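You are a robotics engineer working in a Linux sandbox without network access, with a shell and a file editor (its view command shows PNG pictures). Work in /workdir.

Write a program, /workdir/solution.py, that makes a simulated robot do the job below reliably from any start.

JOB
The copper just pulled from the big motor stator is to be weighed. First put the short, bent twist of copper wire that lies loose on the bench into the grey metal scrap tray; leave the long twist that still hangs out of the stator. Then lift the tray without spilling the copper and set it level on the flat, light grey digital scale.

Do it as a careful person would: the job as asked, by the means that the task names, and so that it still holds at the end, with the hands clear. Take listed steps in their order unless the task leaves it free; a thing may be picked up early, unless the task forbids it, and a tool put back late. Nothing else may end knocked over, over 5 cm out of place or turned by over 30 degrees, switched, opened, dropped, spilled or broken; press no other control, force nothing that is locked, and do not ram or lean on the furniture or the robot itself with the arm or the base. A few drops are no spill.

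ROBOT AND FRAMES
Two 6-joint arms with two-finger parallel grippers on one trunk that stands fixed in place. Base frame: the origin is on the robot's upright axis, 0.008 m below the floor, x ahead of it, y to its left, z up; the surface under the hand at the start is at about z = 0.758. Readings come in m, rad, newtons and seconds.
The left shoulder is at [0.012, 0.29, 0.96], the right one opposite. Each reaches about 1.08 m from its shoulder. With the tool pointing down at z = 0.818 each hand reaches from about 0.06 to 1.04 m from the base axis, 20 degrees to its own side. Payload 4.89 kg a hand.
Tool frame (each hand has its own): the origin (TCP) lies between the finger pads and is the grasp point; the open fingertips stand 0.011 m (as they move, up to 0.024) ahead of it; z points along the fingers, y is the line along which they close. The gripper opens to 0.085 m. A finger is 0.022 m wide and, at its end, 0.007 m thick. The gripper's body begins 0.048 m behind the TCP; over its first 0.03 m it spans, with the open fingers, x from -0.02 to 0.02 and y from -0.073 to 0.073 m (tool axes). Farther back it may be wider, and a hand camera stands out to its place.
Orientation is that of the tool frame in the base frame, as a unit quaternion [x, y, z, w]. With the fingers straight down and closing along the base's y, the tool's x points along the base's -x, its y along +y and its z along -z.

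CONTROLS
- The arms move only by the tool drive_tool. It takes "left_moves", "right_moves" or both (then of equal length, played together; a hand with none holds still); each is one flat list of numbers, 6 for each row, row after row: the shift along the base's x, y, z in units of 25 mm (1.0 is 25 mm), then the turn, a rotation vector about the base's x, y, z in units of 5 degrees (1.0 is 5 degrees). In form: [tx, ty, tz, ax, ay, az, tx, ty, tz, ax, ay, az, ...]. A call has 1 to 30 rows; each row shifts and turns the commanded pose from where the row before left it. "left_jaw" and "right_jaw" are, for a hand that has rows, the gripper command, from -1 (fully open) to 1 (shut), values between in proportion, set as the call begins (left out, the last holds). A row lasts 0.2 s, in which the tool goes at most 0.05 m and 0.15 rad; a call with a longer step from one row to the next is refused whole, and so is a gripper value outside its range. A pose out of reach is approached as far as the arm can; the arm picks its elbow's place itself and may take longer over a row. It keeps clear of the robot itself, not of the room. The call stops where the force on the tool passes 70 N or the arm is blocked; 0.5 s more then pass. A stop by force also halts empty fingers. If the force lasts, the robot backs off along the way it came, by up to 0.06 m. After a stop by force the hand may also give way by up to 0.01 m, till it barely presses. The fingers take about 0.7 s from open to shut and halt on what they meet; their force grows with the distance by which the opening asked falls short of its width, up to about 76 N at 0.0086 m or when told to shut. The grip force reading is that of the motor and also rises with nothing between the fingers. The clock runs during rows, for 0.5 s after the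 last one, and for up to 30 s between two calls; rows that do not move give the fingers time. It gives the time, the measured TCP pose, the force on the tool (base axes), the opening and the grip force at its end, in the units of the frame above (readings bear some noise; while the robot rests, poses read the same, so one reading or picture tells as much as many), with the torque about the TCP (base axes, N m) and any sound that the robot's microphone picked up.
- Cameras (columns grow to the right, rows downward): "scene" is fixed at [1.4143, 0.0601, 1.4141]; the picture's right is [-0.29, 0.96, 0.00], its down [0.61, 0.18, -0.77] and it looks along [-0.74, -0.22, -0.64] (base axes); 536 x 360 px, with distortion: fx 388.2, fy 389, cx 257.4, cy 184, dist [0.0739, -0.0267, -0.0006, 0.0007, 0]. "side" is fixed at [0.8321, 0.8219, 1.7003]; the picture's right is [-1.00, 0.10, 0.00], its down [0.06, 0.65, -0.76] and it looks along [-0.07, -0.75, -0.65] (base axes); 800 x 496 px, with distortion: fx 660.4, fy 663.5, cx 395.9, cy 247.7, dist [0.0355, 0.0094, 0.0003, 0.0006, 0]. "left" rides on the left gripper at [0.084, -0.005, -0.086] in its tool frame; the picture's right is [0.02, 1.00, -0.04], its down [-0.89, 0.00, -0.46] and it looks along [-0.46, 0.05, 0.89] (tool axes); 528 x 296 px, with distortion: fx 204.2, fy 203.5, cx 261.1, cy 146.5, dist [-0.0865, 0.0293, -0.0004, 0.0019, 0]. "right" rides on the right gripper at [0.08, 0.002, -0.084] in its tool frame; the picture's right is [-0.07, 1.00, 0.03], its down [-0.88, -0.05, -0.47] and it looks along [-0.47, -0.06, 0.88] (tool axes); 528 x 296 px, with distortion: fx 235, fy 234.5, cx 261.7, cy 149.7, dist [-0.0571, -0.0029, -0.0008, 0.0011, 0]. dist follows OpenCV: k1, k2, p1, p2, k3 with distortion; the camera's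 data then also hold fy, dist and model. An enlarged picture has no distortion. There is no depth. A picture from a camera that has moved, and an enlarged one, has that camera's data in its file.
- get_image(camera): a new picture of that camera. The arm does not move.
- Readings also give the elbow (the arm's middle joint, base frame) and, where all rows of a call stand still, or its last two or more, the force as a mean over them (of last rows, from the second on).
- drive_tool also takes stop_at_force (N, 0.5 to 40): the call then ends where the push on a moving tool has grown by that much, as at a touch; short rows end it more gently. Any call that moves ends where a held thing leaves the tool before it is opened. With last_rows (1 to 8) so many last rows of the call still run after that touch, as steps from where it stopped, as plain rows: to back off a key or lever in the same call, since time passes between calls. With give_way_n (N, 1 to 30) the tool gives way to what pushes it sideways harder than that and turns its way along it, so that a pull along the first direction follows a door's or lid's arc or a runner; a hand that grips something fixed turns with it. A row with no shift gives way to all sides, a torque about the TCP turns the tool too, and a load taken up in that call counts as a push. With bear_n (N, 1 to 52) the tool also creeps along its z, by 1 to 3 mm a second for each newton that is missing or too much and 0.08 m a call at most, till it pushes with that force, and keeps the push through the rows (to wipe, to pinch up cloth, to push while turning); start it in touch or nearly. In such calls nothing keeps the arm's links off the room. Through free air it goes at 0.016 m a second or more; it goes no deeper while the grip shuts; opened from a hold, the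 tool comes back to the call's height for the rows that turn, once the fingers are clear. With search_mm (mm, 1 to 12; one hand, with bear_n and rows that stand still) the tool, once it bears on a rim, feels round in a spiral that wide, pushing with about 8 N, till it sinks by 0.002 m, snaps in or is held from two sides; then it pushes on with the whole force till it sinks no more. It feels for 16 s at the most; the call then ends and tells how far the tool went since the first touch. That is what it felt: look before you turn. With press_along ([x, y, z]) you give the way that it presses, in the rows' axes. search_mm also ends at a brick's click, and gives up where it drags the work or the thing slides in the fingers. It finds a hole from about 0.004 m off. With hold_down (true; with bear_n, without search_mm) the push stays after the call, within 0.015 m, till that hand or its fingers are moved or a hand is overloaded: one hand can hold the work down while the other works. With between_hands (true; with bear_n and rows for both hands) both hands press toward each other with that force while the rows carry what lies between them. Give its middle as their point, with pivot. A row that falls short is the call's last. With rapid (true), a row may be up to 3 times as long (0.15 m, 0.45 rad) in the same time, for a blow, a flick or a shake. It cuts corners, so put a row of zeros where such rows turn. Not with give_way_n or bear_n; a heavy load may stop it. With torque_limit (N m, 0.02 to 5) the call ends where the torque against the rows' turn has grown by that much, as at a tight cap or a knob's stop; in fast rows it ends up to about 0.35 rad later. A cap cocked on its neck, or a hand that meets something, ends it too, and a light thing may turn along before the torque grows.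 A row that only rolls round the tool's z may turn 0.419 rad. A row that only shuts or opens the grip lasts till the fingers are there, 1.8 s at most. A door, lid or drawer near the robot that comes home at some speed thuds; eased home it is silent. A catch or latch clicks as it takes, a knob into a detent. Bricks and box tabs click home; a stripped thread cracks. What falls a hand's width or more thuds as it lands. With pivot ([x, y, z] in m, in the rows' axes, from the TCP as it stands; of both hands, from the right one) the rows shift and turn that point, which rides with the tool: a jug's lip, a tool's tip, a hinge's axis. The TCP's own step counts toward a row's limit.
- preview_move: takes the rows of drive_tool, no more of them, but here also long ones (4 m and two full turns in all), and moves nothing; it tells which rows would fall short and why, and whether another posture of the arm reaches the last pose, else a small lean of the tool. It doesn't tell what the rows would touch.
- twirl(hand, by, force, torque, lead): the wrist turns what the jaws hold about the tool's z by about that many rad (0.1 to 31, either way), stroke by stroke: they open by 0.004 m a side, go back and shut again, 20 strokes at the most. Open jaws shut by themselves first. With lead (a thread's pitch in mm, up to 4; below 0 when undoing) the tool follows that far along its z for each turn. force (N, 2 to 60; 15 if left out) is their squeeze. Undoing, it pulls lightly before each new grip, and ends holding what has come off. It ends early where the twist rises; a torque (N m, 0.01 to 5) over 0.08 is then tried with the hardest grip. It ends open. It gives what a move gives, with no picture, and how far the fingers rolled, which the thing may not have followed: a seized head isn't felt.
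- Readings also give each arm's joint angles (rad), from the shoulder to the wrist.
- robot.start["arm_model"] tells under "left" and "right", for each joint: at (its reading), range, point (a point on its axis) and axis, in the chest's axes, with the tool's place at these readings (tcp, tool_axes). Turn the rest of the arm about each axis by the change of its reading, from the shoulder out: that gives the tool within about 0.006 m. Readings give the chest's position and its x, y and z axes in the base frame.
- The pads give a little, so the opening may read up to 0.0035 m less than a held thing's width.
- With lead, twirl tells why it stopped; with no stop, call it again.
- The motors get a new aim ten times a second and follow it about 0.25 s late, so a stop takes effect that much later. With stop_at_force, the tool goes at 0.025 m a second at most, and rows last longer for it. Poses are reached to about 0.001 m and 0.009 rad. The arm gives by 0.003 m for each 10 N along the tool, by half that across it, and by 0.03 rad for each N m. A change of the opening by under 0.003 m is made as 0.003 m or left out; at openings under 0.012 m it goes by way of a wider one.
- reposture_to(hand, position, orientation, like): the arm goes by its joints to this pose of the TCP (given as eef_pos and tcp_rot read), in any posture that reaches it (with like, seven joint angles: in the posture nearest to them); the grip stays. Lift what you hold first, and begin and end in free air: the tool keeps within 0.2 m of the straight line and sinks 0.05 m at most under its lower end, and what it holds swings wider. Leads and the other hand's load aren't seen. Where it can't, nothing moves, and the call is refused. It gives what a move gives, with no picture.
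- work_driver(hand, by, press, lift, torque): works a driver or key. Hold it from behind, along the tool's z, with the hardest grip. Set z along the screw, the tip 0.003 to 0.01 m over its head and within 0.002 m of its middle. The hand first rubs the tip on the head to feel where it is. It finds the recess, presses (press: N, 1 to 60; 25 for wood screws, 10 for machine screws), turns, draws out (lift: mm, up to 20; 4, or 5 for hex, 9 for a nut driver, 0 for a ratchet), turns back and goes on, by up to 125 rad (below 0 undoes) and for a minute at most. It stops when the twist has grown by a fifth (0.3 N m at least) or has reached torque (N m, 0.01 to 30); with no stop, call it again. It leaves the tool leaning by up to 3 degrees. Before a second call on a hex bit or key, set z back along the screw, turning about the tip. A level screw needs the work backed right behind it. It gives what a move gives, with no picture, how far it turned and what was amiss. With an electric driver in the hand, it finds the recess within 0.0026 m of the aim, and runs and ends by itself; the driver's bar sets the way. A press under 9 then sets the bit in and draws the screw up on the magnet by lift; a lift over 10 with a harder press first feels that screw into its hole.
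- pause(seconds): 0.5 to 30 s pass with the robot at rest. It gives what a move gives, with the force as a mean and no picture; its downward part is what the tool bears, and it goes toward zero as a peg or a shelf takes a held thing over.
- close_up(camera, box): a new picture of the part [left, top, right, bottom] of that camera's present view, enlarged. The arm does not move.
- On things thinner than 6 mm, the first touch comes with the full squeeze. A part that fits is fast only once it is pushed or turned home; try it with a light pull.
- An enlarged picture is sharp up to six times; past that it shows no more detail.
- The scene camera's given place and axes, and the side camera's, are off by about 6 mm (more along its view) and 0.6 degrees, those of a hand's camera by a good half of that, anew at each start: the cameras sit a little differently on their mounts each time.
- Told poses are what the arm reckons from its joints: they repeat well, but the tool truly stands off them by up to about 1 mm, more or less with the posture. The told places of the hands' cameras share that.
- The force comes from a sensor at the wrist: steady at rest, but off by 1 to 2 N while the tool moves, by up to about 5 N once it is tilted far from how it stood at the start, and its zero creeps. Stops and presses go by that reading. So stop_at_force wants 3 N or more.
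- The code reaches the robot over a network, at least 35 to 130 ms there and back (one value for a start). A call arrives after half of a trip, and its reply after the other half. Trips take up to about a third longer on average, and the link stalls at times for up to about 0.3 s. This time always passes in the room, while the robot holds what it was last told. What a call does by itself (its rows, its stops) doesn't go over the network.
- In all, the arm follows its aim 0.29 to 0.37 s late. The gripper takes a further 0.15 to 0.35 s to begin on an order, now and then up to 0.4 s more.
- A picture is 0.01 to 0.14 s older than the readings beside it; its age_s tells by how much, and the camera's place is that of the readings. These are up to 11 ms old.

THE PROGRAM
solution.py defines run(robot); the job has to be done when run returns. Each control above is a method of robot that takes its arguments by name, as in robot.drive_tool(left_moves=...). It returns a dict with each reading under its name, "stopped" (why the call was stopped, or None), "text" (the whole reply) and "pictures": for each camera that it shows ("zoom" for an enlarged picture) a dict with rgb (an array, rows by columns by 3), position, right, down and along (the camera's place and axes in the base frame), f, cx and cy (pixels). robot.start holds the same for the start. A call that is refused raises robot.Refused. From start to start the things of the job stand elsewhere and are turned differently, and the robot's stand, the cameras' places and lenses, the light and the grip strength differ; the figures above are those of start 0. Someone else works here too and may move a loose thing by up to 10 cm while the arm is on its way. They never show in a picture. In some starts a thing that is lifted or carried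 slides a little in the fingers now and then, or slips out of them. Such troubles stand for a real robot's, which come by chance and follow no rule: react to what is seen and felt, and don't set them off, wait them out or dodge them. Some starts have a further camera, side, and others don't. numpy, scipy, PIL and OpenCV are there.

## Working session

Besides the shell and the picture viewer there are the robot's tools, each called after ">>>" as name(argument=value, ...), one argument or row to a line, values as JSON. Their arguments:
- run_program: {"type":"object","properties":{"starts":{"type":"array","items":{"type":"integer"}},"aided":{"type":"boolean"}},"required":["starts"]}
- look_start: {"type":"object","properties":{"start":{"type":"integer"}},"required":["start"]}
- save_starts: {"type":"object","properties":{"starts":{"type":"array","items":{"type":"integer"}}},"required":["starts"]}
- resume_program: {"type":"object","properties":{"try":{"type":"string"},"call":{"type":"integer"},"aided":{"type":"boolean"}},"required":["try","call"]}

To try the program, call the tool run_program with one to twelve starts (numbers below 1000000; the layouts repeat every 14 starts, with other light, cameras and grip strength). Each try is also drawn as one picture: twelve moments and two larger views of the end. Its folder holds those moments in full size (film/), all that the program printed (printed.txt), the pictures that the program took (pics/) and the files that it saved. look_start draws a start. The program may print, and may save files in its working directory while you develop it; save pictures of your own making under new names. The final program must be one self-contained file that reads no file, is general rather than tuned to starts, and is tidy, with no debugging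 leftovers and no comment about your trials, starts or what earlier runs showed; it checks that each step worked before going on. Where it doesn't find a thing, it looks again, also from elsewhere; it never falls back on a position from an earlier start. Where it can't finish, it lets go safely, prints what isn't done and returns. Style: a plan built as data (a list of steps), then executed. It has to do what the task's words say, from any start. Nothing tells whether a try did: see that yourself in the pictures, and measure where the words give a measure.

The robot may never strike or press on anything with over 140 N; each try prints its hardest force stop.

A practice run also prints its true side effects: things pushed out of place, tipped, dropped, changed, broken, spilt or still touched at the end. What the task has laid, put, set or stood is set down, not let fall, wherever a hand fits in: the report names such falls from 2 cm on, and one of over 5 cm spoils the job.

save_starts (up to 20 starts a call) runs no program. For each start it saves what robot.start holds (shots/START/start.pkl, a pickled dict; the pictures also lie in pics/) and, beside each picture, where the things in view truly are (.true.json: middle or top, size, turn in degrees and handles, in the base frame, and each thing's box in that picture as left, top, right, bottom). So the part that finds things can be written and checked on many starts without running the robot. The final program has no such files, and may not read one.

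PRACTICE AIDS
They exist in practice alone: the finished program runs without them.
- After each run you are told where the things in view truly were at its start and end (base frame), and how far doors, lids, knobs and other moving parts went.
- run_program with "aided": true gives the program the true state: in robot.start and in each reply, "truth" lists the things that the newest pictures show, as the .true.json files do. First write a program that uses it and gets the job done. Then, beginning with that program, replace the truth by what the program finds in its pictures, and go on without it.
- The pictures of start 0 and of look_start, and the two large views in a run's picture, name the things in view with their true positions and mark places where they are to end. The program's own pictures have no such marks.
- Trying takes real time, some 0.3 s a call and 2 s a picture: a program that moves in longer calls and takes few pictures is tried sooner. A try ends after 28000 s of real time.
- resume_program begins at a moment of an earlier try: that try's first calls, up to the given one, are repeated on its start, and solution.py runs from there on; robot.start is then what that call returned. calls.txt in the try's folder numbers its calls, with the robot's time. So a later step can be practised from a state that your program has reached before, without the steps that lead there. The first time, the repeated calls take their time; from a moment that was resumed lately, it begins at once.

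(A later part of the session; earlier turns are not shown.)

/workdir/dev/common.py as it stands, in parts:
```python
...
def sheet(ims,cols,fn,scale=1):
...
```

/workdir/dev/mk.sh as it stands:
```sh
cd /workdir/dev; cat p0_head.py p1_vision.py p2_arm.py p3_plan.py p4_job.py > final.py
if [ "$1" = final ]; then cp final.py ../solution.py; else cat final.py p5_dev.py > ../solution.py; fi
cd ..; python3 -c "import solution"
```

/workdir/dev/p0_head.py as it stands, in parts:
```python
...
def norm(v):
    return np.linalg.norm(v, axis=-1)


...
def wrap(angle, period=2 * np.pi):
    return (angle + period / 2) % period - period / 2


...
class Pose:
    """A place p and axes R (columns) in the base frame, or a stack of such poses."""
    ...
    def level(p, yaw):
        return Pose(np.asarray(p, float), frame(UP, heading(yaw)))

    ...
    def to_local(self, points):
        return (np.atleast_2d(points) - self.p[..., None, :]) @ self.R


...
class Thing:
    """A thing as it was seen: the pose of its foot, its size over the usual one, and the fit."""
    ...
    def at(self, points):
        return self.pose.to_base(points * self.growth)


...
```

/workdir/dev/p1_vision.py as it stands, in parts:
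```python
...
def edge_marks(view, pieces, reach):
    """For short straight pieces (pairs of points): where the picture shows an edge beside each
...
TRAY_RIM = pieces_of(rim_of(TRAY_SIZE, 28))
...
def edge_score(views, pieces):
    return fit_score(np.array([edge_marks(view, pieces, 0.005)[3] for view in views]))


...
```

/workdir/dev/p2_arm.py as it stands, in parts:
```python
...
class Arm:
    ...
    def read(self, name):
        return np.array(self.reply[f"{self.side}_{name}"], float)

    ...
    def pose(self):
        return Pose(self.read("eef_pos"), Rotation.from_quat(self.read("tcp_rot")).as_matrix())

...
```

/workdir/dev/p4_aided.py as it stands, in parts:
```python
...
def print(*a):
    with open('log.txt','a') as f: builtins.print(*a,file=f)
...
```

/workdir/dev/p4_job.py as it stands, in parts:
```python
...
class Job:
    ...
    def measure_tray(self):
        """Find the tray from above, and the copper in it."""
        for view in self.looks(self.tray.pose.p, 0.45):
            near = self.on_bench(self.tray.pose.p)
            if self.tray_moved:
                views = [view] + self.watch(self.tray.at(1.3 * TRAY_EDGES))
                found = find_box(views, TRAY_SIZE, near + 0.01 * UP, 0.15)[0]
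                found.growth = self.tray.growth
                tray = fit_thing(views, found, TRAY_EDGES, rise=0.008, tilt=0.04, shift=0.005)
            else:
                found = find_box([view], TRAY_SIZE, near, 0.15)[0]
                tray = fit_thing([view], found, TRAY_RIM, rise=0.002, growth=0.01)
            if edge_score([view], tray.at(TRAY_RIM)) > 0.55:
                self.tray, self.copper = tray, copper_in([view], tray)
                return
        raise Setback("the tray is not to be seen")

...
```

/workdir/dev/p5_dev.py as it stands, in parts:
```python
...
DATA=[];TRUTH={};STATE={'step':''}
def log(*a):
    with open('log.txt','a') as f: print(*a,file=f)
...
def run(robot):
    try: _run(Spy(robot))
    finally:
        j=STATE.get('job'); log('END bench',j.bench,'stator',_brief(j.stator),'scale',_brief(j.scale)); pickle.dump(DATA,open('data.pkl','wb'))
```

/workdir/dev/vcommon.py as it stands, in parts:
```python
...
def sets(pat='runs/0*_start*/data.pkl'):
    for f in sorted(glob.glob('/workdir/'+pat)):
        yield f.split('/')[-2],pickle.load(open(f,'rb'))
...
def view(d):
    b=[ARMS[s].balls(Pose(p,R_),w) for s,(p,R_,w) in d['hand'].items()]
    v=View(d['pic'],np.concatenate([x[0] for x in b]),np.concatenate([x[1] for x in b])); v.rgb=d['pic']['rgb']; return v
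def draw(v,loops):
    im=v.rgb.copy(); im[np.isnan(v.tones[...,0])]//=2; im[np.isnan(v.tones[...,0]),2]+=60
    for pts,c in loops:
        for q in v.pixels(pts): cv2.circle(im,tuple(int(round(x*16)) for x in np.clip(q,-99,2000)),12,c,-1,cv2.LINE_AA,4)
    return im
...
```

View /workdir/runs/016_start0/film.png

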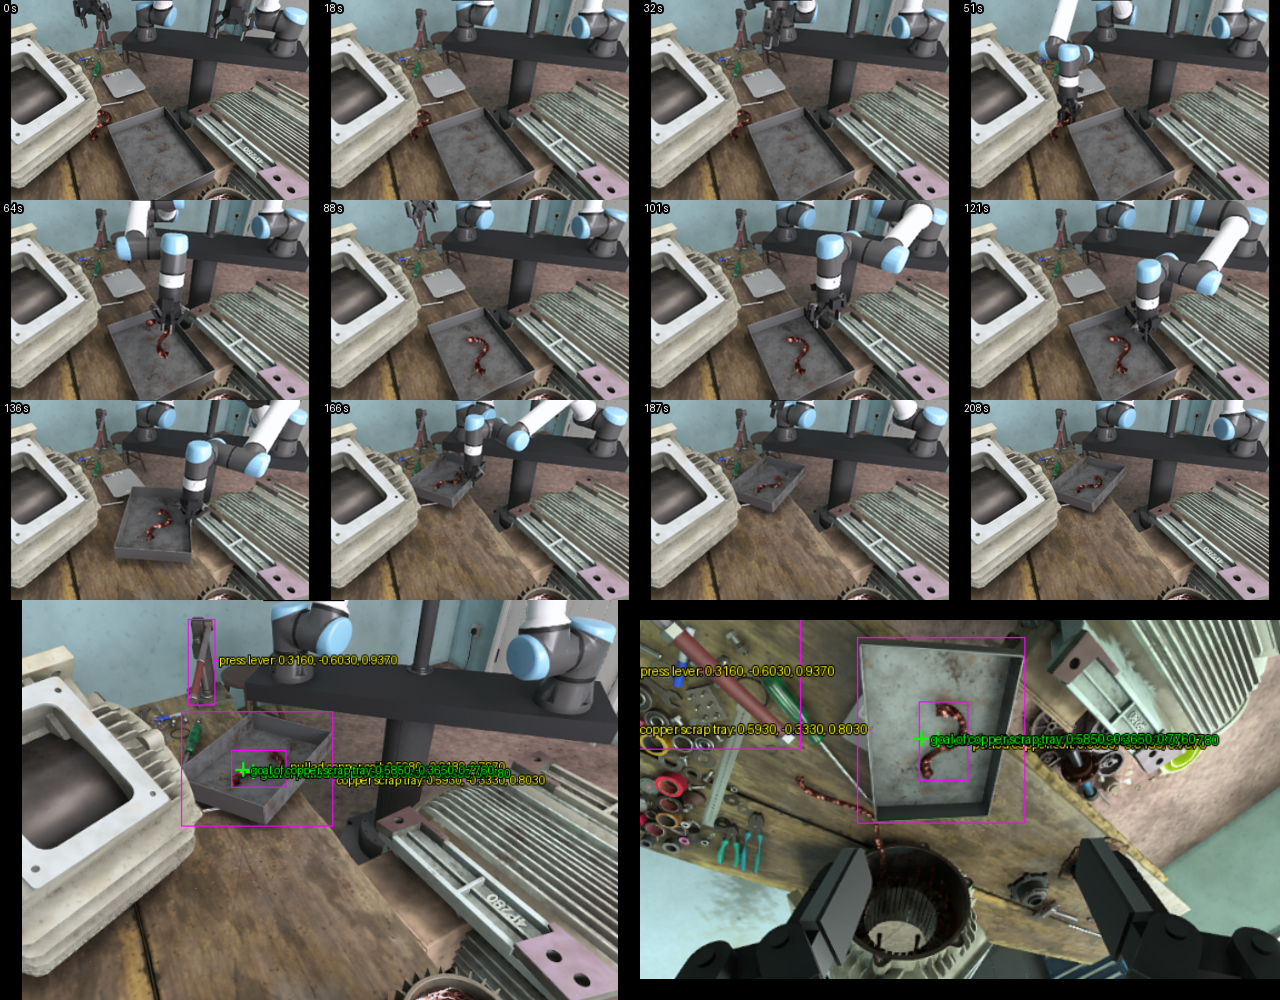

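```bash
cd /workdir && cat runs/016_start6/log.txt | cut -c1-200 | sed -n '/STEP set it down/,$p' | head -60; grep -E "find_stator|find_twist" runs/016_start6/log.txt; cat dev/vcommon.py dev/common.py
```

```text
STEP set it down
    184 t248 left 1 {} [0.6274, 0.275, 0.8171] lean38 w 0.0312 20.9 [-1.9, 0.4, -11.7] 
    185 t252 left 26 {'stop_at_force': np.float64(7.38)} [0.6267, 0.2751, 0.7944] lean38 w 0.0312 20.2 [-1.0, -0.3, -7.9] stopped in row 19 (left hand): the force on the tool changed by as much as was
    186 pause [-1.0, -0.9, -8.7] [1.21, 0.71, 0.16] 0.0312 21.3
    187 t256 left 3 {'left_jaw': -0.2} [0.6275, 0.2741, 0.7944] lean38 w 0.0507 0.1 [-2.0, -0.1, -0.4] 
    188 t259 left 12 {} [0.5599, 0.2552, 0.9033] lean38 w 0.0507 0.1 [-1.6, 0.0, -0.2] 
STEP see it level on the scale
    190 t262 left 9 {} [0.7501, 0.2079, 1.1308] lean20 w 0.0507 0.1 [0.1, -0.7, 0.1] 
    191 t264 left 3 {'left_jaw': -1.0} [0.7502, 0.2081, 1.1311] lean20 w 0.0846 0.1 [0.6, -0.2, 0.8] 
      find_box [0.7085 0.1682 0.7543] y36.0 t0.0 g1.000 s0.61 ; [1.0845 0.2962 0.7543] y104.0 t0.0 g1.000 s0.03 
      fit_thing [0.7046 0.1653 0.7632] y35.1 t0.3 g1.008 s0.77  ERR [ 1. -6.  1.] truetilt 0 low 0.762
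      edge_score 0.895981699425328 
      copper_in n=392 
STEP take the hand away
    197 t270 left 14 {} [0.4207, 0.3574, 1.2286] lean14 w 0.0846 0.0 [-1.2, 0.2, -0.2] 
END bench 0.7442712217317083 stator [0.9594 0.2734 0.75  ] y-163.8 t0.0 g1.000 s0.64 scale [0.7215 0.1226 0.7447] y-91.3 t0.0 g1.005 s0.89
      find_stator [0.9944 0.3034 0.75  ] y-140.0 t0.0 g1.000 s1.33 
      find_stator [0.9569 0.2721 0.75  ] y-162.9 t0.0 g1.000 s0.82 
      find_stator [0.9594 0.2734 0.75  ] y-163.8 t0.0 g1.000 s0.64 
      find_twist [0.8999 0.3606 0.75  ] y45.0 t0.0 g1.000 s0.86 
      find_twist [0.9009 0.3586 0.75  ] y49.5 t0.0 g1.000 s0.82 
import sys,time,pickle,glob,os
sys.path.insert(0,'/workdir/dev')
src=''.join(open('/workdir/dev/'+f).read() for f in('p0_head.py','p1_vision.py','p2_arm.py','p3_plan.py'))
open('/workdir/dev/sol_plan.py','w').write(src)
from plancheck import *
from common import sheet
def sets(pat='runs/0*_start*/data.pkl'):
    for f in sorted(glob.glob('/workdir/'+pat)):
        yield f.split('/')[-2],pickle.load(open(f,'rb'))
_r=R();_r.start,_=load(0);ARMS={s:Arm(_r,s) for s in('left','right')}
def view(d):
    b=[ARMS[s].balls(Pose(p,R_),w) for s,(p,R_,w) in d['hand'].items()]
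    v=View(d['pic'],np.concatenate([x[0] for x in b]),np.concatenate([x[1] for x in b])); v.rgb=d['pic']['rgb']; return v
def draw(v,loops):
    im=v.rgb.copy(); im[np.isnan(v.tones[...,0])]//=2; im[np.isnan(v.tones[...,0]),2]+=60
    for pts,c in loops:
        for q in v.pixels(pts): cv2.circle(im,tuple(int(round(x*16)) for x in np.clip(q,-99,2000)),12,c,-1,cv2.LINE_AA,4)
    return im
def err(a,b,per=np.pi): return '%s %.1f t%.1f g%.3f s%.2f'%(((a.pose.p-b.pose.p)*1000).round().astype(int),np.degrees(wrap(a.pose.yaw-b.pose.yaw,per)),np.degrees(a.pose.tilt),a.growth[0],a.score)
import pickle,json,glob,numpy as np,cv2
def load(s):
    st=pickle.load(open(f'/workdir/shots/{s}/start.pkl','rb'))
    T={}
    for f in glob.glob(f'/workdir/shots/{s}/pics/*.true.json'):
        for t in json.load(open(f))['things']:
            n=t['name']+('#top' if 'top' in t else '')
            T[n]=t
    return st,T
def sheet(ims,cols,fn,scale=1):
    h=max(i.shape[0] for i in ims);w=max(i.shape[1] for i in ims)
    rows=(len(ims)+cols-1)//cols
    S=np.zeros((rows*h,cols*w,3),np.uint8)
    for k,i in enumerate(ims):
        if i.ndim==2:i=np.dstack([i]*3)
        S[k//cols*h:k//cols*h+i.shape[0],k%cols*w:k%cols*w+i.shape[1]]=i
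    if scale!=1:S=cv2.resize(S,None,fx=scale,fy=scale,interpolation=cv2.INTER_AREA)
    cv2.imwrite(fn,S[...,::-1])
from lib0 import proj
def rect(c,z,x0,x1,y0,y1,res):
    xs=np.arange(x0,x1,res);ys=np.arange(y1,y0,-res);X,Y=np.meshgrid(xs,ys)
    q=proj(c,np.dstack([X,Y,np.full_like(X,z)])).astype(np.float32)
    return cv2.remap(c['rgb'],q[...,0],q[...,1],cv2.INTER_CUBIC)
def grid(im,x0,x1,y0,y1,res,step):
    for x in np.arange(np.ceil(x0/step)*step,x1,step):
        for y in np.arange(np.ceil(y0/step)*step,y1,step):
            cv2.circle(im,(int(round((x-x0)/res)),int(round((y1-y)/res))),1,(255,255,0),-1)
            cv2.putText(im,'%.2f'%y,(0,int((y1-y)/res)+4),0,0.35,(0,255,0))
        cv2.putText(im,'%.2f'%x,(int((x-x0)/res)-12,10),0,0.35,(0,255,0))
    return im
def loadpic(fn):
    c=json.load(open(fn[:-4]+'.json'));c={k:(np.array(v) if isinstance(v,list) else v) for k,v in c.items()};c['rgb']=np.ascontiguousarray(cv2.imread(fn)[...,::-1]);return c
```

```bash
cd /workdir/dev && cat plancheck.py | head -40; cat > v6.py <<'E'
from vcommon import *
D=dict(sets('runs/016_start0/data.pkl'))['016_start0']
ims=[]
for d in D:
    if d['tag'].startswith('see it') and d['cam']=='left':
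        v=view(d); t=Thing(Pose.level((0.5891,-0.3297,0.776),np.radians(169.7)),np.ones(3)*1.007,0)
        print(d['n'],v.rgb.shape,edge_score([v],t.at(TRAY_RIM)),edge_marks(v,t.at(TRAY_RIM),.005)[3].round(1))
        ims.append(draw(v,[(t.at(TRAY_RIM).reshape(-1,3),(255,0,0))]))
sheet(ims,2,'a.png')
E
python3 v6.py
```

```text
import sys,time; sys.path.insert(0,'/workdir/dev')
from common import load
from sol_plan import *
np.set_printoptions(precision=3,suppress=True)
class R: pass
def things(T):
    t=T['copper scrap tray'];z=t['foot_top_z'][0]
    tray=Thing(Pose.level(np.r_[t['centre'][:2],z],np.radians(t['yaw'])),np.ones(3),1)
    t=T['scrap scale pan#top'];y=np.radians(t['yaw']-90)
    scale=Thing(Pose.level(np.r_[t['top'][:2],z]+0.018*heading(y),y),np.ones(3),1)
    t=T['pulled copper coil'];c=np.r_[t['centre'][:2],z];best=None
    for a in np.radians(np.arange(0,360,1.)):
        for m in(1,-1):
            th=Thing(Pose.level(c,a),np.array([1,m,1.]),1);e=norm(th.at(TWIST_LINE)[None,:,:2]-np.array(t['corners'])[:,None,:2]).min(1).sum()
            if best is None or e<best[0]:best=(e,th)
    return tray,scale,best[1],Thing(tray.pose@Pose.level([0.3196,0.2097,0],np.radians(-61)),np.ones(3),1),z
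if __name__=='__main__':
  for n in range(14):
    r=R();r.start,T=load(n);arms=[Arm(r,s) for s in('left','right')]
    tray,scale,twist,stator,z=things(T)
    out='%d tray %s '%(n,tray.pose.p[:2])
    for a in arms:
        g=twist_grips(a,twist,tray,stator)
        if g:
            c,p=min(g,key=lambda o:o[0]); out+=' %s c%.2f lean%.0f gap%.3f'%(a.side[0],c,np.degrees(np.pi-p.tilt),stator_gap(a,p,.042,stator))
            a.aim=p; held=p.to_local(twist.at(TWIST_LINE)); L=twist_lift(a,held,z+.125,tray,stator); a.aim=L[-1]; out+=' berth %s;'%(twist_berth(a,held,tray,stator) is not None)
    print(out)
    B=tray_berths(tray,scale,stator,[])
    for b in (0,20,40):
        for a in arms:a.bank=np.radians(b)
        t=time.time();o=next(tray_carries(arms,tray,0,B,z+CARRY,stator),None)
        if o: a,g,route=o; print('    bank',b,a.side,g.p,'lean%.0f'%np.degrees(np.pi-g.tilt),'off%.3f'%norm((scale.pose.to_local(route.p[-1])-PAN_MIDDLE)[0,:2]),'turn%.0f'%np.degrees(wrap(route.yaw[-1]-route.yaw[0])),'room%.3f'%tray_room(route,tray,stator)[3:].min(),'%.1fs'%(time.time()-t))
        else: print('    bank',b,'NONE')
133 (296, 528, 3) 0.49950231859281874 [0.6 0.7 0.7 0.7 0.8 0.8 0.8 0.2 0.2 0.2 0.2 0.2 0.2 0.2 1.  1.  1.  1.
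 1.  1.  0.9 0.4 0.2 0.1 0.1 0.2 0.1 0.1]
139 (296, 528, 3) 0.457790020333862 [0.4 0.6 0.6 0.7 0.6 0.6 0.6 0.5 0.3 0.5 0.4 0.5 0.5 0.4 1.  0.8 0.2 0.9
 0.8 0.8 0.8 0.5 0.2 0.2 0.1 0.1 0.1 0.4]
145 (296, 528, 3) 0.46065156178157335 [0.9 0.9 0.9 0.9 0.8 0.9 0.7 0.2 0.2 0.2 0.2 0.2 0.2 0.2 0.6 0.8 0.8 0.9
 0.9 0.9 0.9 0.  0.1 0.2 0.1 0.3 0.2 0.1]
151 (296, 528, 3) 0.48827748394788684 [0.9 0.9 0.9 0.8 0.8 0.7 0.7 0.2 0.3 0.2 0.2 0.2 0.2 0.2 0.6 0.7 0.8 0.8
 0.8 0.8 0.8 0.  0.5 0.7 0.7 0.1 0.1 0.2]
```

View /workdir/dev/a.png

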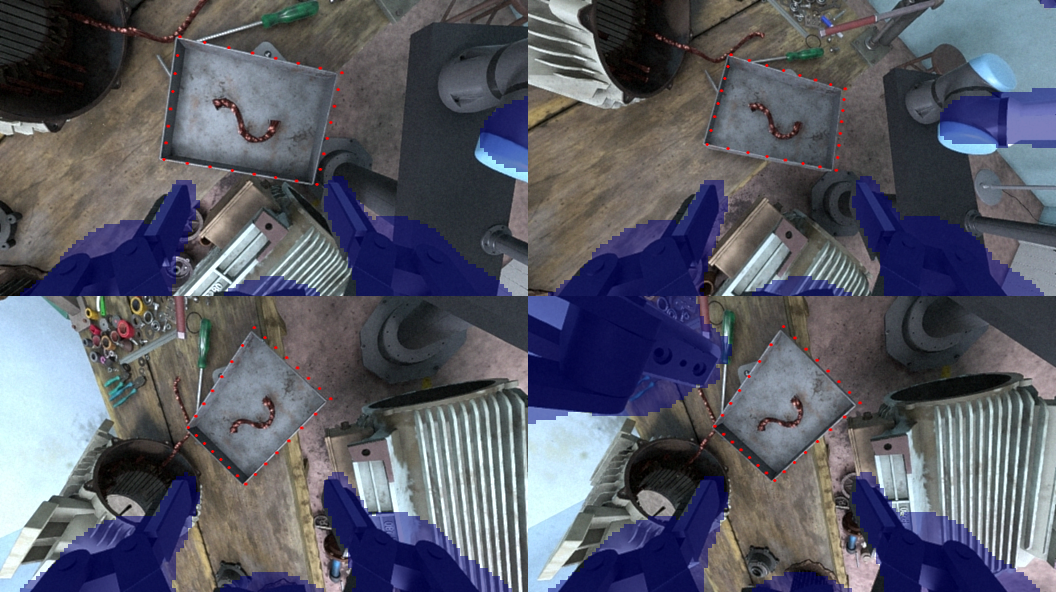

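```bash
cd /workdir/dev && python3 - <<'E'
s=open('p4_job.py').read()
s=s.replace("if edge_score([view], tray.at(TRAY_RIM)) > 0.55:","if tray.score > 0.5:")
open('p4_job.py','w').write(s)
s=open('p5_dev.py').read()
s=s.replace("""j=STATE.get('job'); log(""","""j=STATE.get('job')
        T0={x['name']+('#top' if 'top' in x else ''):x for x in robot.start.get('truth',[])}
        for d in DATA[:6]: T0.update(d['T'])
        if 'copper scrap tray' in T0 and j.stator:
            t=T0['copper scrap tray']; best=None
            for fl in (0,np.pi):
                st=Pose.level(np.r_[t['centre'][:2],.75],np.radians(t['yaw'])+fl)@Pose.level([0.3196,0.2097,0],np.radians(-61))
                e=(st.to_local(j.stator.pose.p)[0,:2]*1000).round(),round(float(np.degrees(wrap(j.stator.pose.yaw-st.yaw))))
                if best is None or norm(e[0])<norm(best[0]): best=e
            log('STATORERR',*best,'bench err',round(1000*(j.bench-t['foot_top_z'][0])))
        log(""")
open('p5_dev.py','w').write(s)
E
sh mk.sh
```

```text
(no output)
```

>>> run_program(
  starts=[101,102,103,105,106,107,108,109,110,111,113,114],
  aided=true,
)

```text
start 101: the program ran to its end; ended at 269 s after 161 calls; force stops 0; side effects: none; picture: runs/017_start101/film.png
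truly, at the start (base frame, m): pulled copper coil middle [0.444, -0.882, 0.76]; copper scrap tray top [0.69, -0.746, 0.753], turned -180.0 degrees; copper scrap tray middle [0.69, -0.746, 0.779], turned -180.0 degrees; scrap scale pan top [0.208, -0.718, 0.769], turned -104.0 degrees; scrap scale middle [0.19, -0.713, 0.76], turned -104.0 degrees; scrap scale tare button middle [0.093, -0.745, 0.77], slid to -0.0 (shut 0.0, open 0.002); steel bar middle [0.336, -0.84, 0.756], turned -102.0 degrees
truly, at the end (base frame, m): pulled copper coil middle [0.256, -0.705, 0.781]; copper scrap tray top [0.239, -0.712, 0.771], turned 110.0 degrees; copper scrap tray middle [0.239, -0.712, 0.797], turned 110.0 degrees; scrap scale pan top [0.208, -0.718, 0.769], turned -104.0 degrees
truly, parts that move: scrap scale tare button slides from 0 (shut) to 2 (open) mm: -0 at the start, -0 to -0 on the way, -0 at the end; press lever turns from 0 (shut) to 100 (open) degrees: -0 at the start, -0 to -0 on the way, -0 at the end
find the scale: the right hand has no free way
Done: the twist is in the tray, and the tray is level on the scale.

start 102: the program ran to its end; ended at 197 s after 141 calls; force stops 0; side effects: none; picture: runs/017_start102/film.png
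truly, at the start (base frame, m): pulled copper coil middle [0.913, -0.199, 0.753]; copper scrap tray top [0.969, 0.076, 0.747], turned -130.0 degrees; copper scrap tray middle [0.969, 0.076, 0.772], turned -130.0 degrees; scrap scale pan top [0.648, -0.266, 0.763], turned -46.0 degrees; press lever middle [0.399, -0.516, 0.924], turned to -0.0 degrees (shut 0.0, open 100.0); scrap scale tare button middle [0.612, -0.378, 0.764], slid to -0.0 (shut 0.0, open 0.002); flat screwdriver middle [0.664, -0.421, 0.757], turned 24.0 degrees; scrap scale middle [0.635, -0.279, 0.754], turned -46.0 degrees; bolt and nut middle [0.467, -0.518, 0.763], turned -6.0 degrees; rubber sealing ring middle [0.547, -0.529, 0.748], turned -130.0 degrees; press ram middle [0.324, -0.579, 0.847], slid to -0.0 (shut 0.0, open 0.038); bolt and nut middle [0.49, -0.548, 0.753], turned -151.0 degrees; bolt and nut middle [0.509, -0.58, 0.753], turned -147.0 degrees; 21 mm shim ring middle [0.657, -0.526, 0.746], turned -163.0 degrees; terminal block middle [0.556, -0.596, 0.766], turned -172.0 degrees; marker pen middle [0.481, -0.61, 0.752], turned 146.0 degrees
truly, at the end (base frame, m): pulled copper coil middle [0.571, -0.213, 0.774]; copper scrap tray top [0.637, -0.239, 0.765], turned 170.0 degrees; copper scrap tray middle [0.637, -0.239, 0.79], turned 170.0 degrees; scrap scale pan top [0.648, -0.266, 0.763], turned -46.0 degrees; press lever middle [0.399, -0.516, 0.924], turned to -0.0 degrees (shut 0.0, open 100.0)
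truly, parts that move: press lever turns from 0 (shut) to 100 (open) degrees: -0 at the start, -0 to -0 on the way, -0 at the end; scrap scale tare button slides from 0 (shut) to 2 (open) mm: -0 at the start, -0 to -0 on the way, -0 at the end; press ram slides from 0 (shut) to 38 (open) mm: -0 at the start, -0 to -0 on the way, -0 at the end
Done: the twist is in the tray, and the tray is level on the scale.

start 103: the program ran to its end; ended at 184 s after 135 calls; force stops 0; side effects: none; picture: runs/017_start103/film.png
truly, at the start (base frame, m): pulled copper coil middle [0.896, -0.39, 0.757]; copper scrap tray top [1.004, -0.131, 0.751], turned -141.0 degrees; copper scrap tray middle [1.004, -0.131, 0.776], turned -141.0 degrees; scrap scale pan top [0.616, -0.393, 0.766], turned -54.0 degrees; press lever middle [0.331, -0.603, 0.927], turned to -0.0 degrees (shut 0.0, open 100.0); scrap scale tare button middle [0.564, -0.499, 0.768], slid to -0.0 (shut 0.0, open 0.002); scrap scale middle [0.601, -0.404, 0.757], turned -54.0 degrees; flat screwdriver middle [0.609, -0.561, 0.76], turned 13.0 degrees; 21 mm shim ring middle [0.575, -0.637, 0.75], turned -128.0 degrees; rubber sealing ring middle [0.473, -0.643, 0.751], turned -141.0 degrees; bolt and nut middle [0.397, -0.617, 0.757], turned -167.0 degrees; bolt and nut middle [0.414, -0.652, 0.769], turned -12.0 degrees; steel bar middle [0.786, -0.425, 0.754], turned -63.0 degrees; bolt and nut middle [0.426, -0.687, 0.757], turned -158.0 degrees; press ram middle [0.245, -0.65, 0.85], slid to -0.0 (shut 0.0, open 0.038); terminal block middle [0.47, -0.718, 0.762], turned 177.0 degrees
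truly, at the end (base frame, m): pulled copper coil middle [0.635, -0.348, 0.778]; copper scrap tray top [0.631, -0.366, 0.769], turned 160.0 degrees; copper scrap tray middle [0.631, -0.366, 0.794], turned 160.0 degrees; scrap scale pan top [0.616, -0.393, 0.766], turned -54.0 degrees; press lever middle [0.331, -0.603, 0.927], turned to -0.0 degrees (shut 0.0, open 100.0)
truly, parts that move: press lever turns from 0 (shut) to 100 (open) degrees: -0 at the start, -0 to -0 on the way, -0 at the end; scrap scale tare button slides from 0 (shut) to 2 (open) mm: -0 at the start, -0 to -0 on the way, -0 at the end; press ram slides from 0 (shut) to 38 (open) mm: -0 at the start, -0 to -0 on the way, -0 at the end
Done: the twist is in the tray, and the tray is level on the scale.

start 105: the program ran to its end; ended at 205 s after 141 calls; force stops 0; side effects: none; picture: runs/017_start105/film.png
truly, at the start (base frame, m): pulled copper coil middle [0.892, -0.339, 0.768]; copper scrap tray top [0.966, -0.068, 0.761], turned -134.0 degrees; copper scrap tray middle [0.966, -0.068, 0.787], turned -134.0 degrees; scrap scale pan top [0.604, -0.388, 0.777], turned -45.0 degrees; press lever middle [0.359, -0.622, 0.938], turned to -0.0 degrees (shut 0.0, open 100.0); scrap scale middle [0.592, -0.401, 0.768], turned -45.0 degrees; scrap scale tare button middle [0.569, -0.5, 0.778], slid to -0.0 (shut 0.0, open 0.002); flat screwdriver middle [0.63, -0.544, 0.771], turned 20.0 degrees; bolt and nut middle [0.426, -0.628, 0.767], turned -160.0 degrees; bolt and nut middle [0.448, -0.66, 0.779], turned 22.0 degrees; rubber sealing ring middle [0.505, -0.644, 0.762], turned -134.0 degrees; press ram middle [0.28, -0.68, 0.861], slid to -0.0 (shut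 0.0, open 0.038)
truly, at the end (base frame, m): pulled copper coil middle [0.589, -0.323, 0.789]; copper scrap tray top [0.606, -0.36, 0.779], turned 169.0 degrees; copper scrap tray middle [0.606, -0.36, 0.805], turned 169.0 degrees; scrap scale pan top [0.604, -0.388, 0.777], turned -45.0 degrees; press lever middle [0.359, -0.622, 0.938], turned to -0.0 degrees (shut 0.0, open 100.0)
truly, parts that move: press lever turns from 0 (shut) to 100 (open) degrees: -0 at the start, -0 to -0 on the way, -0 at the end; scrap scale tare button slides from 0 (shut) to 2 (open) mm: -0 at the start, -0 to -0 on the way, -0 at the end; press ram slides from 0 (shut) to 38 (open) mm: -0 at the start, -0 to -0 on the way, -0 at the end
Done: the twist is in the tray, and the tray is level on the scale.

start 106: the program ran to its end; ended at 195 s after 136 calls; force stops 0; side effects: none; picture: runs/017_start106/film.png
truly, at the start (base frame, m): pulled copper coil middle [0.87, -0.448, 0.75]; copper scrap tray top [0.967, -0.184, 0.744], turned -138.0 degrees; copper scrap tray middle [0.967, -0.184, 0.769], turned -138.0 degrees; scrap scale pan top [0.593, -0.459, 0.76], turned -41.0 degrees; scrap scale middle [0.581, -0.473, 0.751], turned -41.0 degrees; scrap scale tare button middle [0.566, -0.574, 0.761], slid to -0.0 (shut 0.0, open 0.002); press lever middle [0.316, -0.686, 0.921], turned to -0.0 degrees (shut 0.0, open 100.0); flat screwdriver middle [0.592, -0.631, 0.753], turned 15.0 degrees; steel bar middle [0.762, -0.488, 0.747], turned -60.0 degrees; bolt and nut middle [0.382, -0.698, 0.75], turned -165.0 degrees; rubber sealing ring middle [0.46, -0.72, 0.744], turned -138.0 degrees; bolt and nut middle [0.401, -0.731, 0.762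], turned 17.0 degrees; 21 mm shim ring middle [0.577, -0.741, 0.743], turned -100.0 degrees
truly, at the end (base frame, m): pulled copper coil middle [0.595, -0.416, 0.771]; copper scrap tray top [0.595, -0.429, 0.762], turned 170.0 degrees; copper scrap tray middle [0.595, -0.429, 0.787], turned 170.0 degrees; scrap scale pan top [0.593, -0.459, 0.76], turned -41.0 degrees
truly, parts that move: scrap scale tare button slides from 0 (shut) to 2 (open) mm: -0 at the start, -0 to -0 on the way, -0 at the end; press lever turns from 0 (shut) to 100 (open) degrees: -0 at the start, -0 to -0 on the way, -0 at the end
Done: the twist is in the tray, and the tray is level on the scale.

start 107: the program ran to its end; ended at 189 s after 138 calls; force stops 0; side effects: none; picture: runs/017_start107/film.png
truly, at the start (base frame, m): pulled copper coil middle [0.844, 0.47, 0.767]; copper scrap tray top [0.699, 0.71, 0.761], turned -87.0 degrees; copper scrap tray middle [0.699, 0.71, 0.786], turned -87.0 degrees; scrap scale pan top [0.675, 0.243, 0.776], turned 8.0 degrees; press lever middle [0.682, -0.111, 0.937], turned to -0.0 degrees (shut 0.0, open 100.0); scrap scale middle [0.678, 0.226, 0.767], turned 8.0 degrees; press ram middle [0.669, -0.209, 0.86], slid to -0.0 (shut 0.0, open 0.038); scrap scale tare button middle [0.745, 0.149, 0.777], slid to -0.0 (shut 0.0, open 0.002); bolt and nut middle [0.733, -0.067, 0.766], turned -114.0 degrees; flat screwdriver middle [0.812, 0.138, 0.77], turned 66.0 degrees
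truly, at the end (base frame, m): pulled copper coil middle [0.635, 0.278, 0.788]; copper scrap tray top [0.652, 0.266, 0.779], turned -136.0 degrees; copper scrap tray middle [0.652, 0.266, 0.804], turned -136.0 degrees; scrap scale pan top [0.675, 0.243, 0.776], turned 8.0 degrees
truly, parts that move: press lever turns from 0 (shut) to 100 (open) degrees: -0 at the start, -0 to -0 on the way, -0 at the end; press ram slides from 0 (shut) to 38 (open) mm: -0 at the start, -0 to -0 on the way, -0 at the end; scrap scale tare button slides from 0 (shut) to 2 (open) mm: -0 at the start, -0 to -0 on the way, -0 at the end
Done: the twist is in the tray, and the tray is level on the scale.

start 108: the program ran to its end; ended at 208 s after 142 calls; force stops 0; side effects: none; picture: runs/017_start108/film.png
truly, at the start (base frame, m): pulled copper coil middle [0.388, 0.888, 0.752]; copper scrap tray top [0.123, 0.979, 0.746], turned -47.0 degrees; copper scrap tray middle [0.123, 0.979, 0.771], turned -47.0 degrees; scrap scale pan top [0.411, 0.62, 0.761], turned 30.0 degrees; press ram middle [0.691, 0.256, 0.845], slid to -0.0 (shut 0.0, open 0.038); press lever middle [0.637, 0.339, 0.922], turned to -0.0 degrees (shut 0.0, open 100.0); scrap scale tare button middle [0.51, 0.558, 0.762], slid to -0.0 (shut 0.0, open 0.002); scrap scale middle [0.42, 0.604, 0.752], turned 30.0 degrees; flat screwdriver middle [0.577, 0.614, 0.755], turned 106.0 degrees; bolt and nut middle [0.648, 0.405, 0.751], turned -74.0 degrees; rubber sealing ring middle [0.669, 0.483, 0.746], turned -47.0 degrees; bolt and nut middle [0.681, 0.425, 0.751], turned -69.0 degrees; 21 mm shim ring middle [0.659, 0.581, 0.745], turned -57.0 degrees; bolt and nut middle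 [0.715, 0.439, 0.751], turned -64.0 degrees
truly, at the end (base frame, m): pulled copper coil middle [0.374, 0.62, 0.773]; copper scrap tray top [0.376, 0.62, 0.764], turned -110.0 degrees; copper scrap tray middle [0.376, 0.62, 0.789], turned -110.0 degrees; scrap scale pan top [0.411, 0.62, 0.761], turned 30.0 degrees; press lever middle [0.637, 0.339, 0.922], turned to -0.0 degrees (shut 0.0, open 100.0)
truly, parts that move: press ram slides from 0 (shut) to 38 (open) mm: -0 at the start, -0 to -0 on the way, -0 at the end; press lever turns from 0 (shut) to 100 (open) degrees: -0 at the start, -0 to -0 on the way, -0 at the end; scrap scale tare button slides from 0 (shut) to 2 (open) mm: -0 at the start, -0 to -0 on the way, -0 at the end
Done: the twist is in the tray, and the tray is level on the scale.

start 109: the program ran to its end; ended at 201 s after 137 calls; force stops 0; side effects: none; picture: runs/017_start109/film.png
truly, at the start (base frame, m): pulled copper coil middle [0.955, -0.245, 0.755]; copper scrap tray top [1.016, 0.029, 0.749], turned -131.0 degrees; copper scrap tray middle [1.016, 0.029, 0.774], turned -131.0 degrees; scrap scale pan top [0.691, -0.311, 0.764], turned -57.0 degrees; press lever middle [0.438, -0.555, 0.925], turned to -0.0 degrees (shut 0.0, open 100.0); scrap scale tare button middle [0.634, -0.414, 0.765], slid to -0.0 (shut 0.0, open 0.002); flat screwdriver middle [0.704, -0.464, 0.758], turned 23.0 degrees; scrap scale middle [0.676, -0.321, 0.755], turned -57.0 degrees; 21 mm shim ring middle [0.671, -0.576, 0.748], turned -125.0 degrees; rubber sealing ring middle [0.585, -0.569, 0.749], turned -131.0 degrees; bolt and nut middle [0.505, -0.557, 0.754], turned -157.0 degrees; bolt and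 nut middle [0.528, -0.588, 0.754], turned -152.0 degrees; bolt and nut middle [0.546, -0.62, 0.754], turned -148.0 degrees; hex nut middle [0.643, -0.642, 0.75], turned -114.0 degrees; terminal block middle [0.595, -0.644, 0.76], turned -173.0 degrees; hex bolt middle [0.648, -0.656, 0.751], turned 14.0 degrees
truly, at the end (base frame, m): pulled copper coil middle [0.631, -0.233, 0.776]; copper scrap tray top [0.69, -0.277, 0.767], turned 160.0 degrees; copper scrap tray middle [0.69, -0.277, 0.792], turned 160.0 degrees; scrap scale pan top [0.691, -0.311, 0.764], turned -57.0 degrees; press lever middle [0.438, -0.555, 0.925], turned to -0.0 degrees (shut 0.0, open 100.0)
truly, parts that move: press lever turns from 0 (shut) to 100 (open) degrees: -0 at the start, -0 to -0 on the way, -0 at the end; scrap scale tare button slides from 0 (shut) to 2 (open) mm: -0 at the start, -0 to -0 on the way, -0 at the end
Done: the twist is in the tray, and the tray is level on the scale.

start 110: the program ran to its end; ended at 188 s after 138 calls; force stops 0; side effects: none; picture: runs/017_start110/film.png
truly, at the start (base frame, m): pulled copper coil middle [0.919, -0.257, 0.767]; copper scrap tray top [0.971, 0.018, 0.76], turned -129.0 degrees; copper scrap tray middle [0.971, 0.018, 0.786], turned -129.0 degrees; scrap scale pan top [0.642, -0.314, 0.776], turned -34.0 degrees; scrap scale tare button middle [0.63, -0.431, 0.777], slid to -0.0 (shut 0.0, open 0.002); scrap scale middle [0.632, -0.329, 0.767], turned -34.0 degrees; flat screwdriver middle [0.674, -0.484, 0.77], turned 25.0 degrees; press lever middle [0.411, -0.583, 0.937], turned to -0.0 degrees (shut 0.0, open 100.0); steel bar middle [0.819, -0.314, 0.763], turned -51.0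 degrees; 21 mm shim ring middle [0.664, -0.601, 0.76], turned -84.0 degrees; half drawn copper coil middle [0.9, -0.452, 0.794]; rubber sealing ring middle [0.559, -0.593, 0.761], turned -129.0 degrees; bolt and nut middle [0.478, -0.583, 0.766], turned -155.0 degrees; bolt and nut middle [0.502, -0.614, 0.766], turned -151.0 degrees; hex nut middle [0.618, -0.664, 0.762], turned -112.0 degrees; bolt and nut middle [0.521, -0.645, 0.766], turned -146.0 degrees
truly, at the end (base frame, m): pulled copper coil middle [0.589, -0.266, 0.788]; copper scrap tray top [0.639, -0.286, 0.778], turned 180.0 degrees; copper scrap tray middle [0.639, -0.286, 0.804], turned 180.0 degrees; scrap scale pan top [0.642, -0.314, 0.776], turned -34.0 degrees; press lever middle [0.411, -0.583, 0.937], turned to -0.0 degrees (shut 0.0, open 100.0)
truly, parts that move: scrap scale tare button slides from 0 (shut) to 2 (open) mm: -0 at the start, -0 to -0 on the way, -0 at the end; press lever turns from 0 (shut) to 100 (open) degrees: -0 at the start, -0 to -0 on the way, -0 at the end
Done: the twist is in the tray, and the tray is level on the scale.

start 111: the program ran to its end; ended at 235 s after 169 calls; force stops 0; side effects: none; picture: runs/017_start111/film.png
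truly, at the start (base frame, m): pulled copper coil middle [0.853, 0.457, 0.749]; copper scrap tray top [0.714, 0.701, 0.743], turned -89.0 degrees; copper scrap tray middle [0.714, 0.701, 0.768], turned -89.0 degrees; scrap scale pan top [0.693, 0.239, 0.759], turned -9.0 degrees; press lever middle [0.676, -0.12, 0.92], turned to -0.0 degrees (shut 0.0, open 100.0); press ram middle [0.661, -0.218, 0.842], slid to -0.0 (shut 0.0, open 0.038); scrap scale tare button middle [0.731, 0.128, 0.76], slid to -0.0 (shut 0.0, open 0.002); bolt and nut middle [0.728, -0.077, 0.749], turned -115.0 degrees; flat screwdriver middle [0.813, 0.126, 0.752], turned 65.0 degrees; bolt and nut middle [0.766, -0.085, 0.749], turned -110.0 degrees; scrap scale middle [0.69, 0.222, 0.75], turned -9.0 degrees; rubber sealing ring middle [0.795, -0.033, 0.743], turned -89.0 degrees; bolt and nut middle [0.801, -0.096, 0.749], turned -106.0 degrees; marker pen middle [0.799, -0.137, 0.748], turned -173.0 degrees; terminal block middle [0.852, -0.081, 0.755], turned -131.0 degrees
truly, at the end (base frame, m): pulled copper coil middle [0.663, 0.286, 0.77]; copper scrap tray top [0.666, 0.262, 0.761], turned -145.0 degrees; copper scrap tray middle [0.666, 0.262, 0.786], turned -145.0 degrees; scrap scale pan top [0.693, 0.239, 0.759], turned -9.0 degrees
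truly, parts that move: press lever turns from 0 (shut) to 100 (open) degrees: -0 at the start, -0 to -0 on the way, -0 at the end; press ram slides from 0 (shut) to 38 (open) mm: -0 at the start, -0 to -0 on the way, -0 at the end; scrap scale tare button slides from 0 (shut) to 2 (open) mm: -0 at the start, -0 to -0 on the way, -0 at the end
find the scale: the scale is not to be seen
Done: the twist is in the tray, and the tray is level on the scale.

start 113: the program ran to its end; ended at 196 s after 141 calls; force stops 0; side effects: none; picture: runs/017_start113/film.png
truly, at the start (base frame, m): pulled copper coil middle [0.837, -0.394, 0.763]; copper scrap tray top [0.934, -0.131, 0.757], turned -138.0 degrees; copper scrap tray middle [0.934, -0.131, 0.782], turned -138.0 degrees; scrap scale pan top [0.569, -0.419, 0.772], turned -60.0 degrees; scrap scale middle [0.553, -0.428, 0.763], turned -60.0 degrees; press lever middle [0.282, -0.632, 0.933], turned to -0.0 degrees (shut 0.0, open 100.0); scrap scale tare button middle [0.506, -0.519, 0.773], slid to -0.0 (shut 0.0, open 0.002); flat screwdriver middle [0.558, -0.577, 0.766], turned 15.0 degrees; steel bar middle [0.729, -0.434, 0.76], turned -60.0 degrees; bolt and nut middle [0.349, -0.643, 0.772], turned -15.0 degrees
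truly, at the end (base frame, m): pulled copper coil middle [0.575, -0.366, 0.784]; copper scrap tray top [0.567, -0.386, 0.775], turned 155.0 degrees; copper scrap tray middle [0.567, -0.386, 0.8], turned 155.0 degrees; scrap scale pan top [0.569, -0.419, 0.772], turned -60.0 degrees; press lever middle [0.282, -0.632, 0.933], turned to -0.0 degrees (shut 0.0, open 100.0)
truly, parts that move: press lever turns from 0 (shut) to 100 (open) degrees: -0 at the start, -0 to -0 on the way, -0 at the end; scrap scale tare button slides from 0 (shut) to 2 (open) mm: -0 at the start, -0 to -0 on the way, -0 at the end
Done: the twist is in the tray, and the tray is level on the scale.

start 114: the program ran to its end; ended at 188 s after 135 calls; force stops 0; side effects: none; picture: runs/017_start114/film.png
truly, at the start (base frame, m): pulled copper coil middle [0.856, -0.408, 0.751]; copper scrap tray top [0.948, -0.143, 0.745], turned -138.0 degrees; copper scrap tray middle [0.948, -0.143, 0.77], turned -138.0 degrees; scrap scale pan top [0.584, -0.433, 0.761], turned -51.0 degrees; scrap scale middle [0.57, -0.444, 0.752], turned -51.0 degrees; scrap scale tare button middle [0.537, -0.541, 0.762], slid to -0.0 (shut 0.0, open 0.002); flat screwdriver middle [0.581, -0.596, 0.755], turned 16.0 degrees; press lever middle [0.306, -0.655, 0.922], turned to -0.0 degrees (shut 0.0, open 100.0); steel bar middle [0.749, -0.45, 0.748], turned -60.0 degrees; rubber sealing ring middle [0.45, -0.687, 0.746], turned -138.0 degrees; 21 mm shim ring middle [0.527, -0.713, 0.744], turned -93.0 degrees; bolt and nut middle [0.372, -0.666, 0.751], turned -164.0 degrees; bolt and nut middle [0.392, -0.699, 0.763], turned 18.0 degrees; half drawn copper coil middle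 [0.809, -0.598, 0.778]; bolt and nut middle [0.406, -0.733, 0.751], turned -154.0 degrees; hex nut middle [0.499, -0.766, 0.747], turned -121.0 degrees
truly, at the end (base frame, m): pulled copper coil middle [0.575, -0.385, 0.772]; copper scrap tray top [0.582, -0.396, 0.763], turned 174.0 degrees; copper scrap tray middle [0.582, -0.396, 0.788], turned 174.0 degrees; scrap scale pan top [0.584, -0.433, 0.761], turned -52.0 degrees; press lever middle [0.306, -0.655, 0.922], turned to -0.0 degrees (shut 0.0, open 100.0)
truly, parts that move: scrap scale tare button slides from 0 (shut) to 2 (open) mm: -0 at the start, -0 to -0 on the way, -0 at the end; press lever turns from 0 (shut) to 100 (open) degrees: -0 at the start, -0 to -0 on the way, -0 at the end
Done: the twist is in the tray, and the tray is level on the scale.
```

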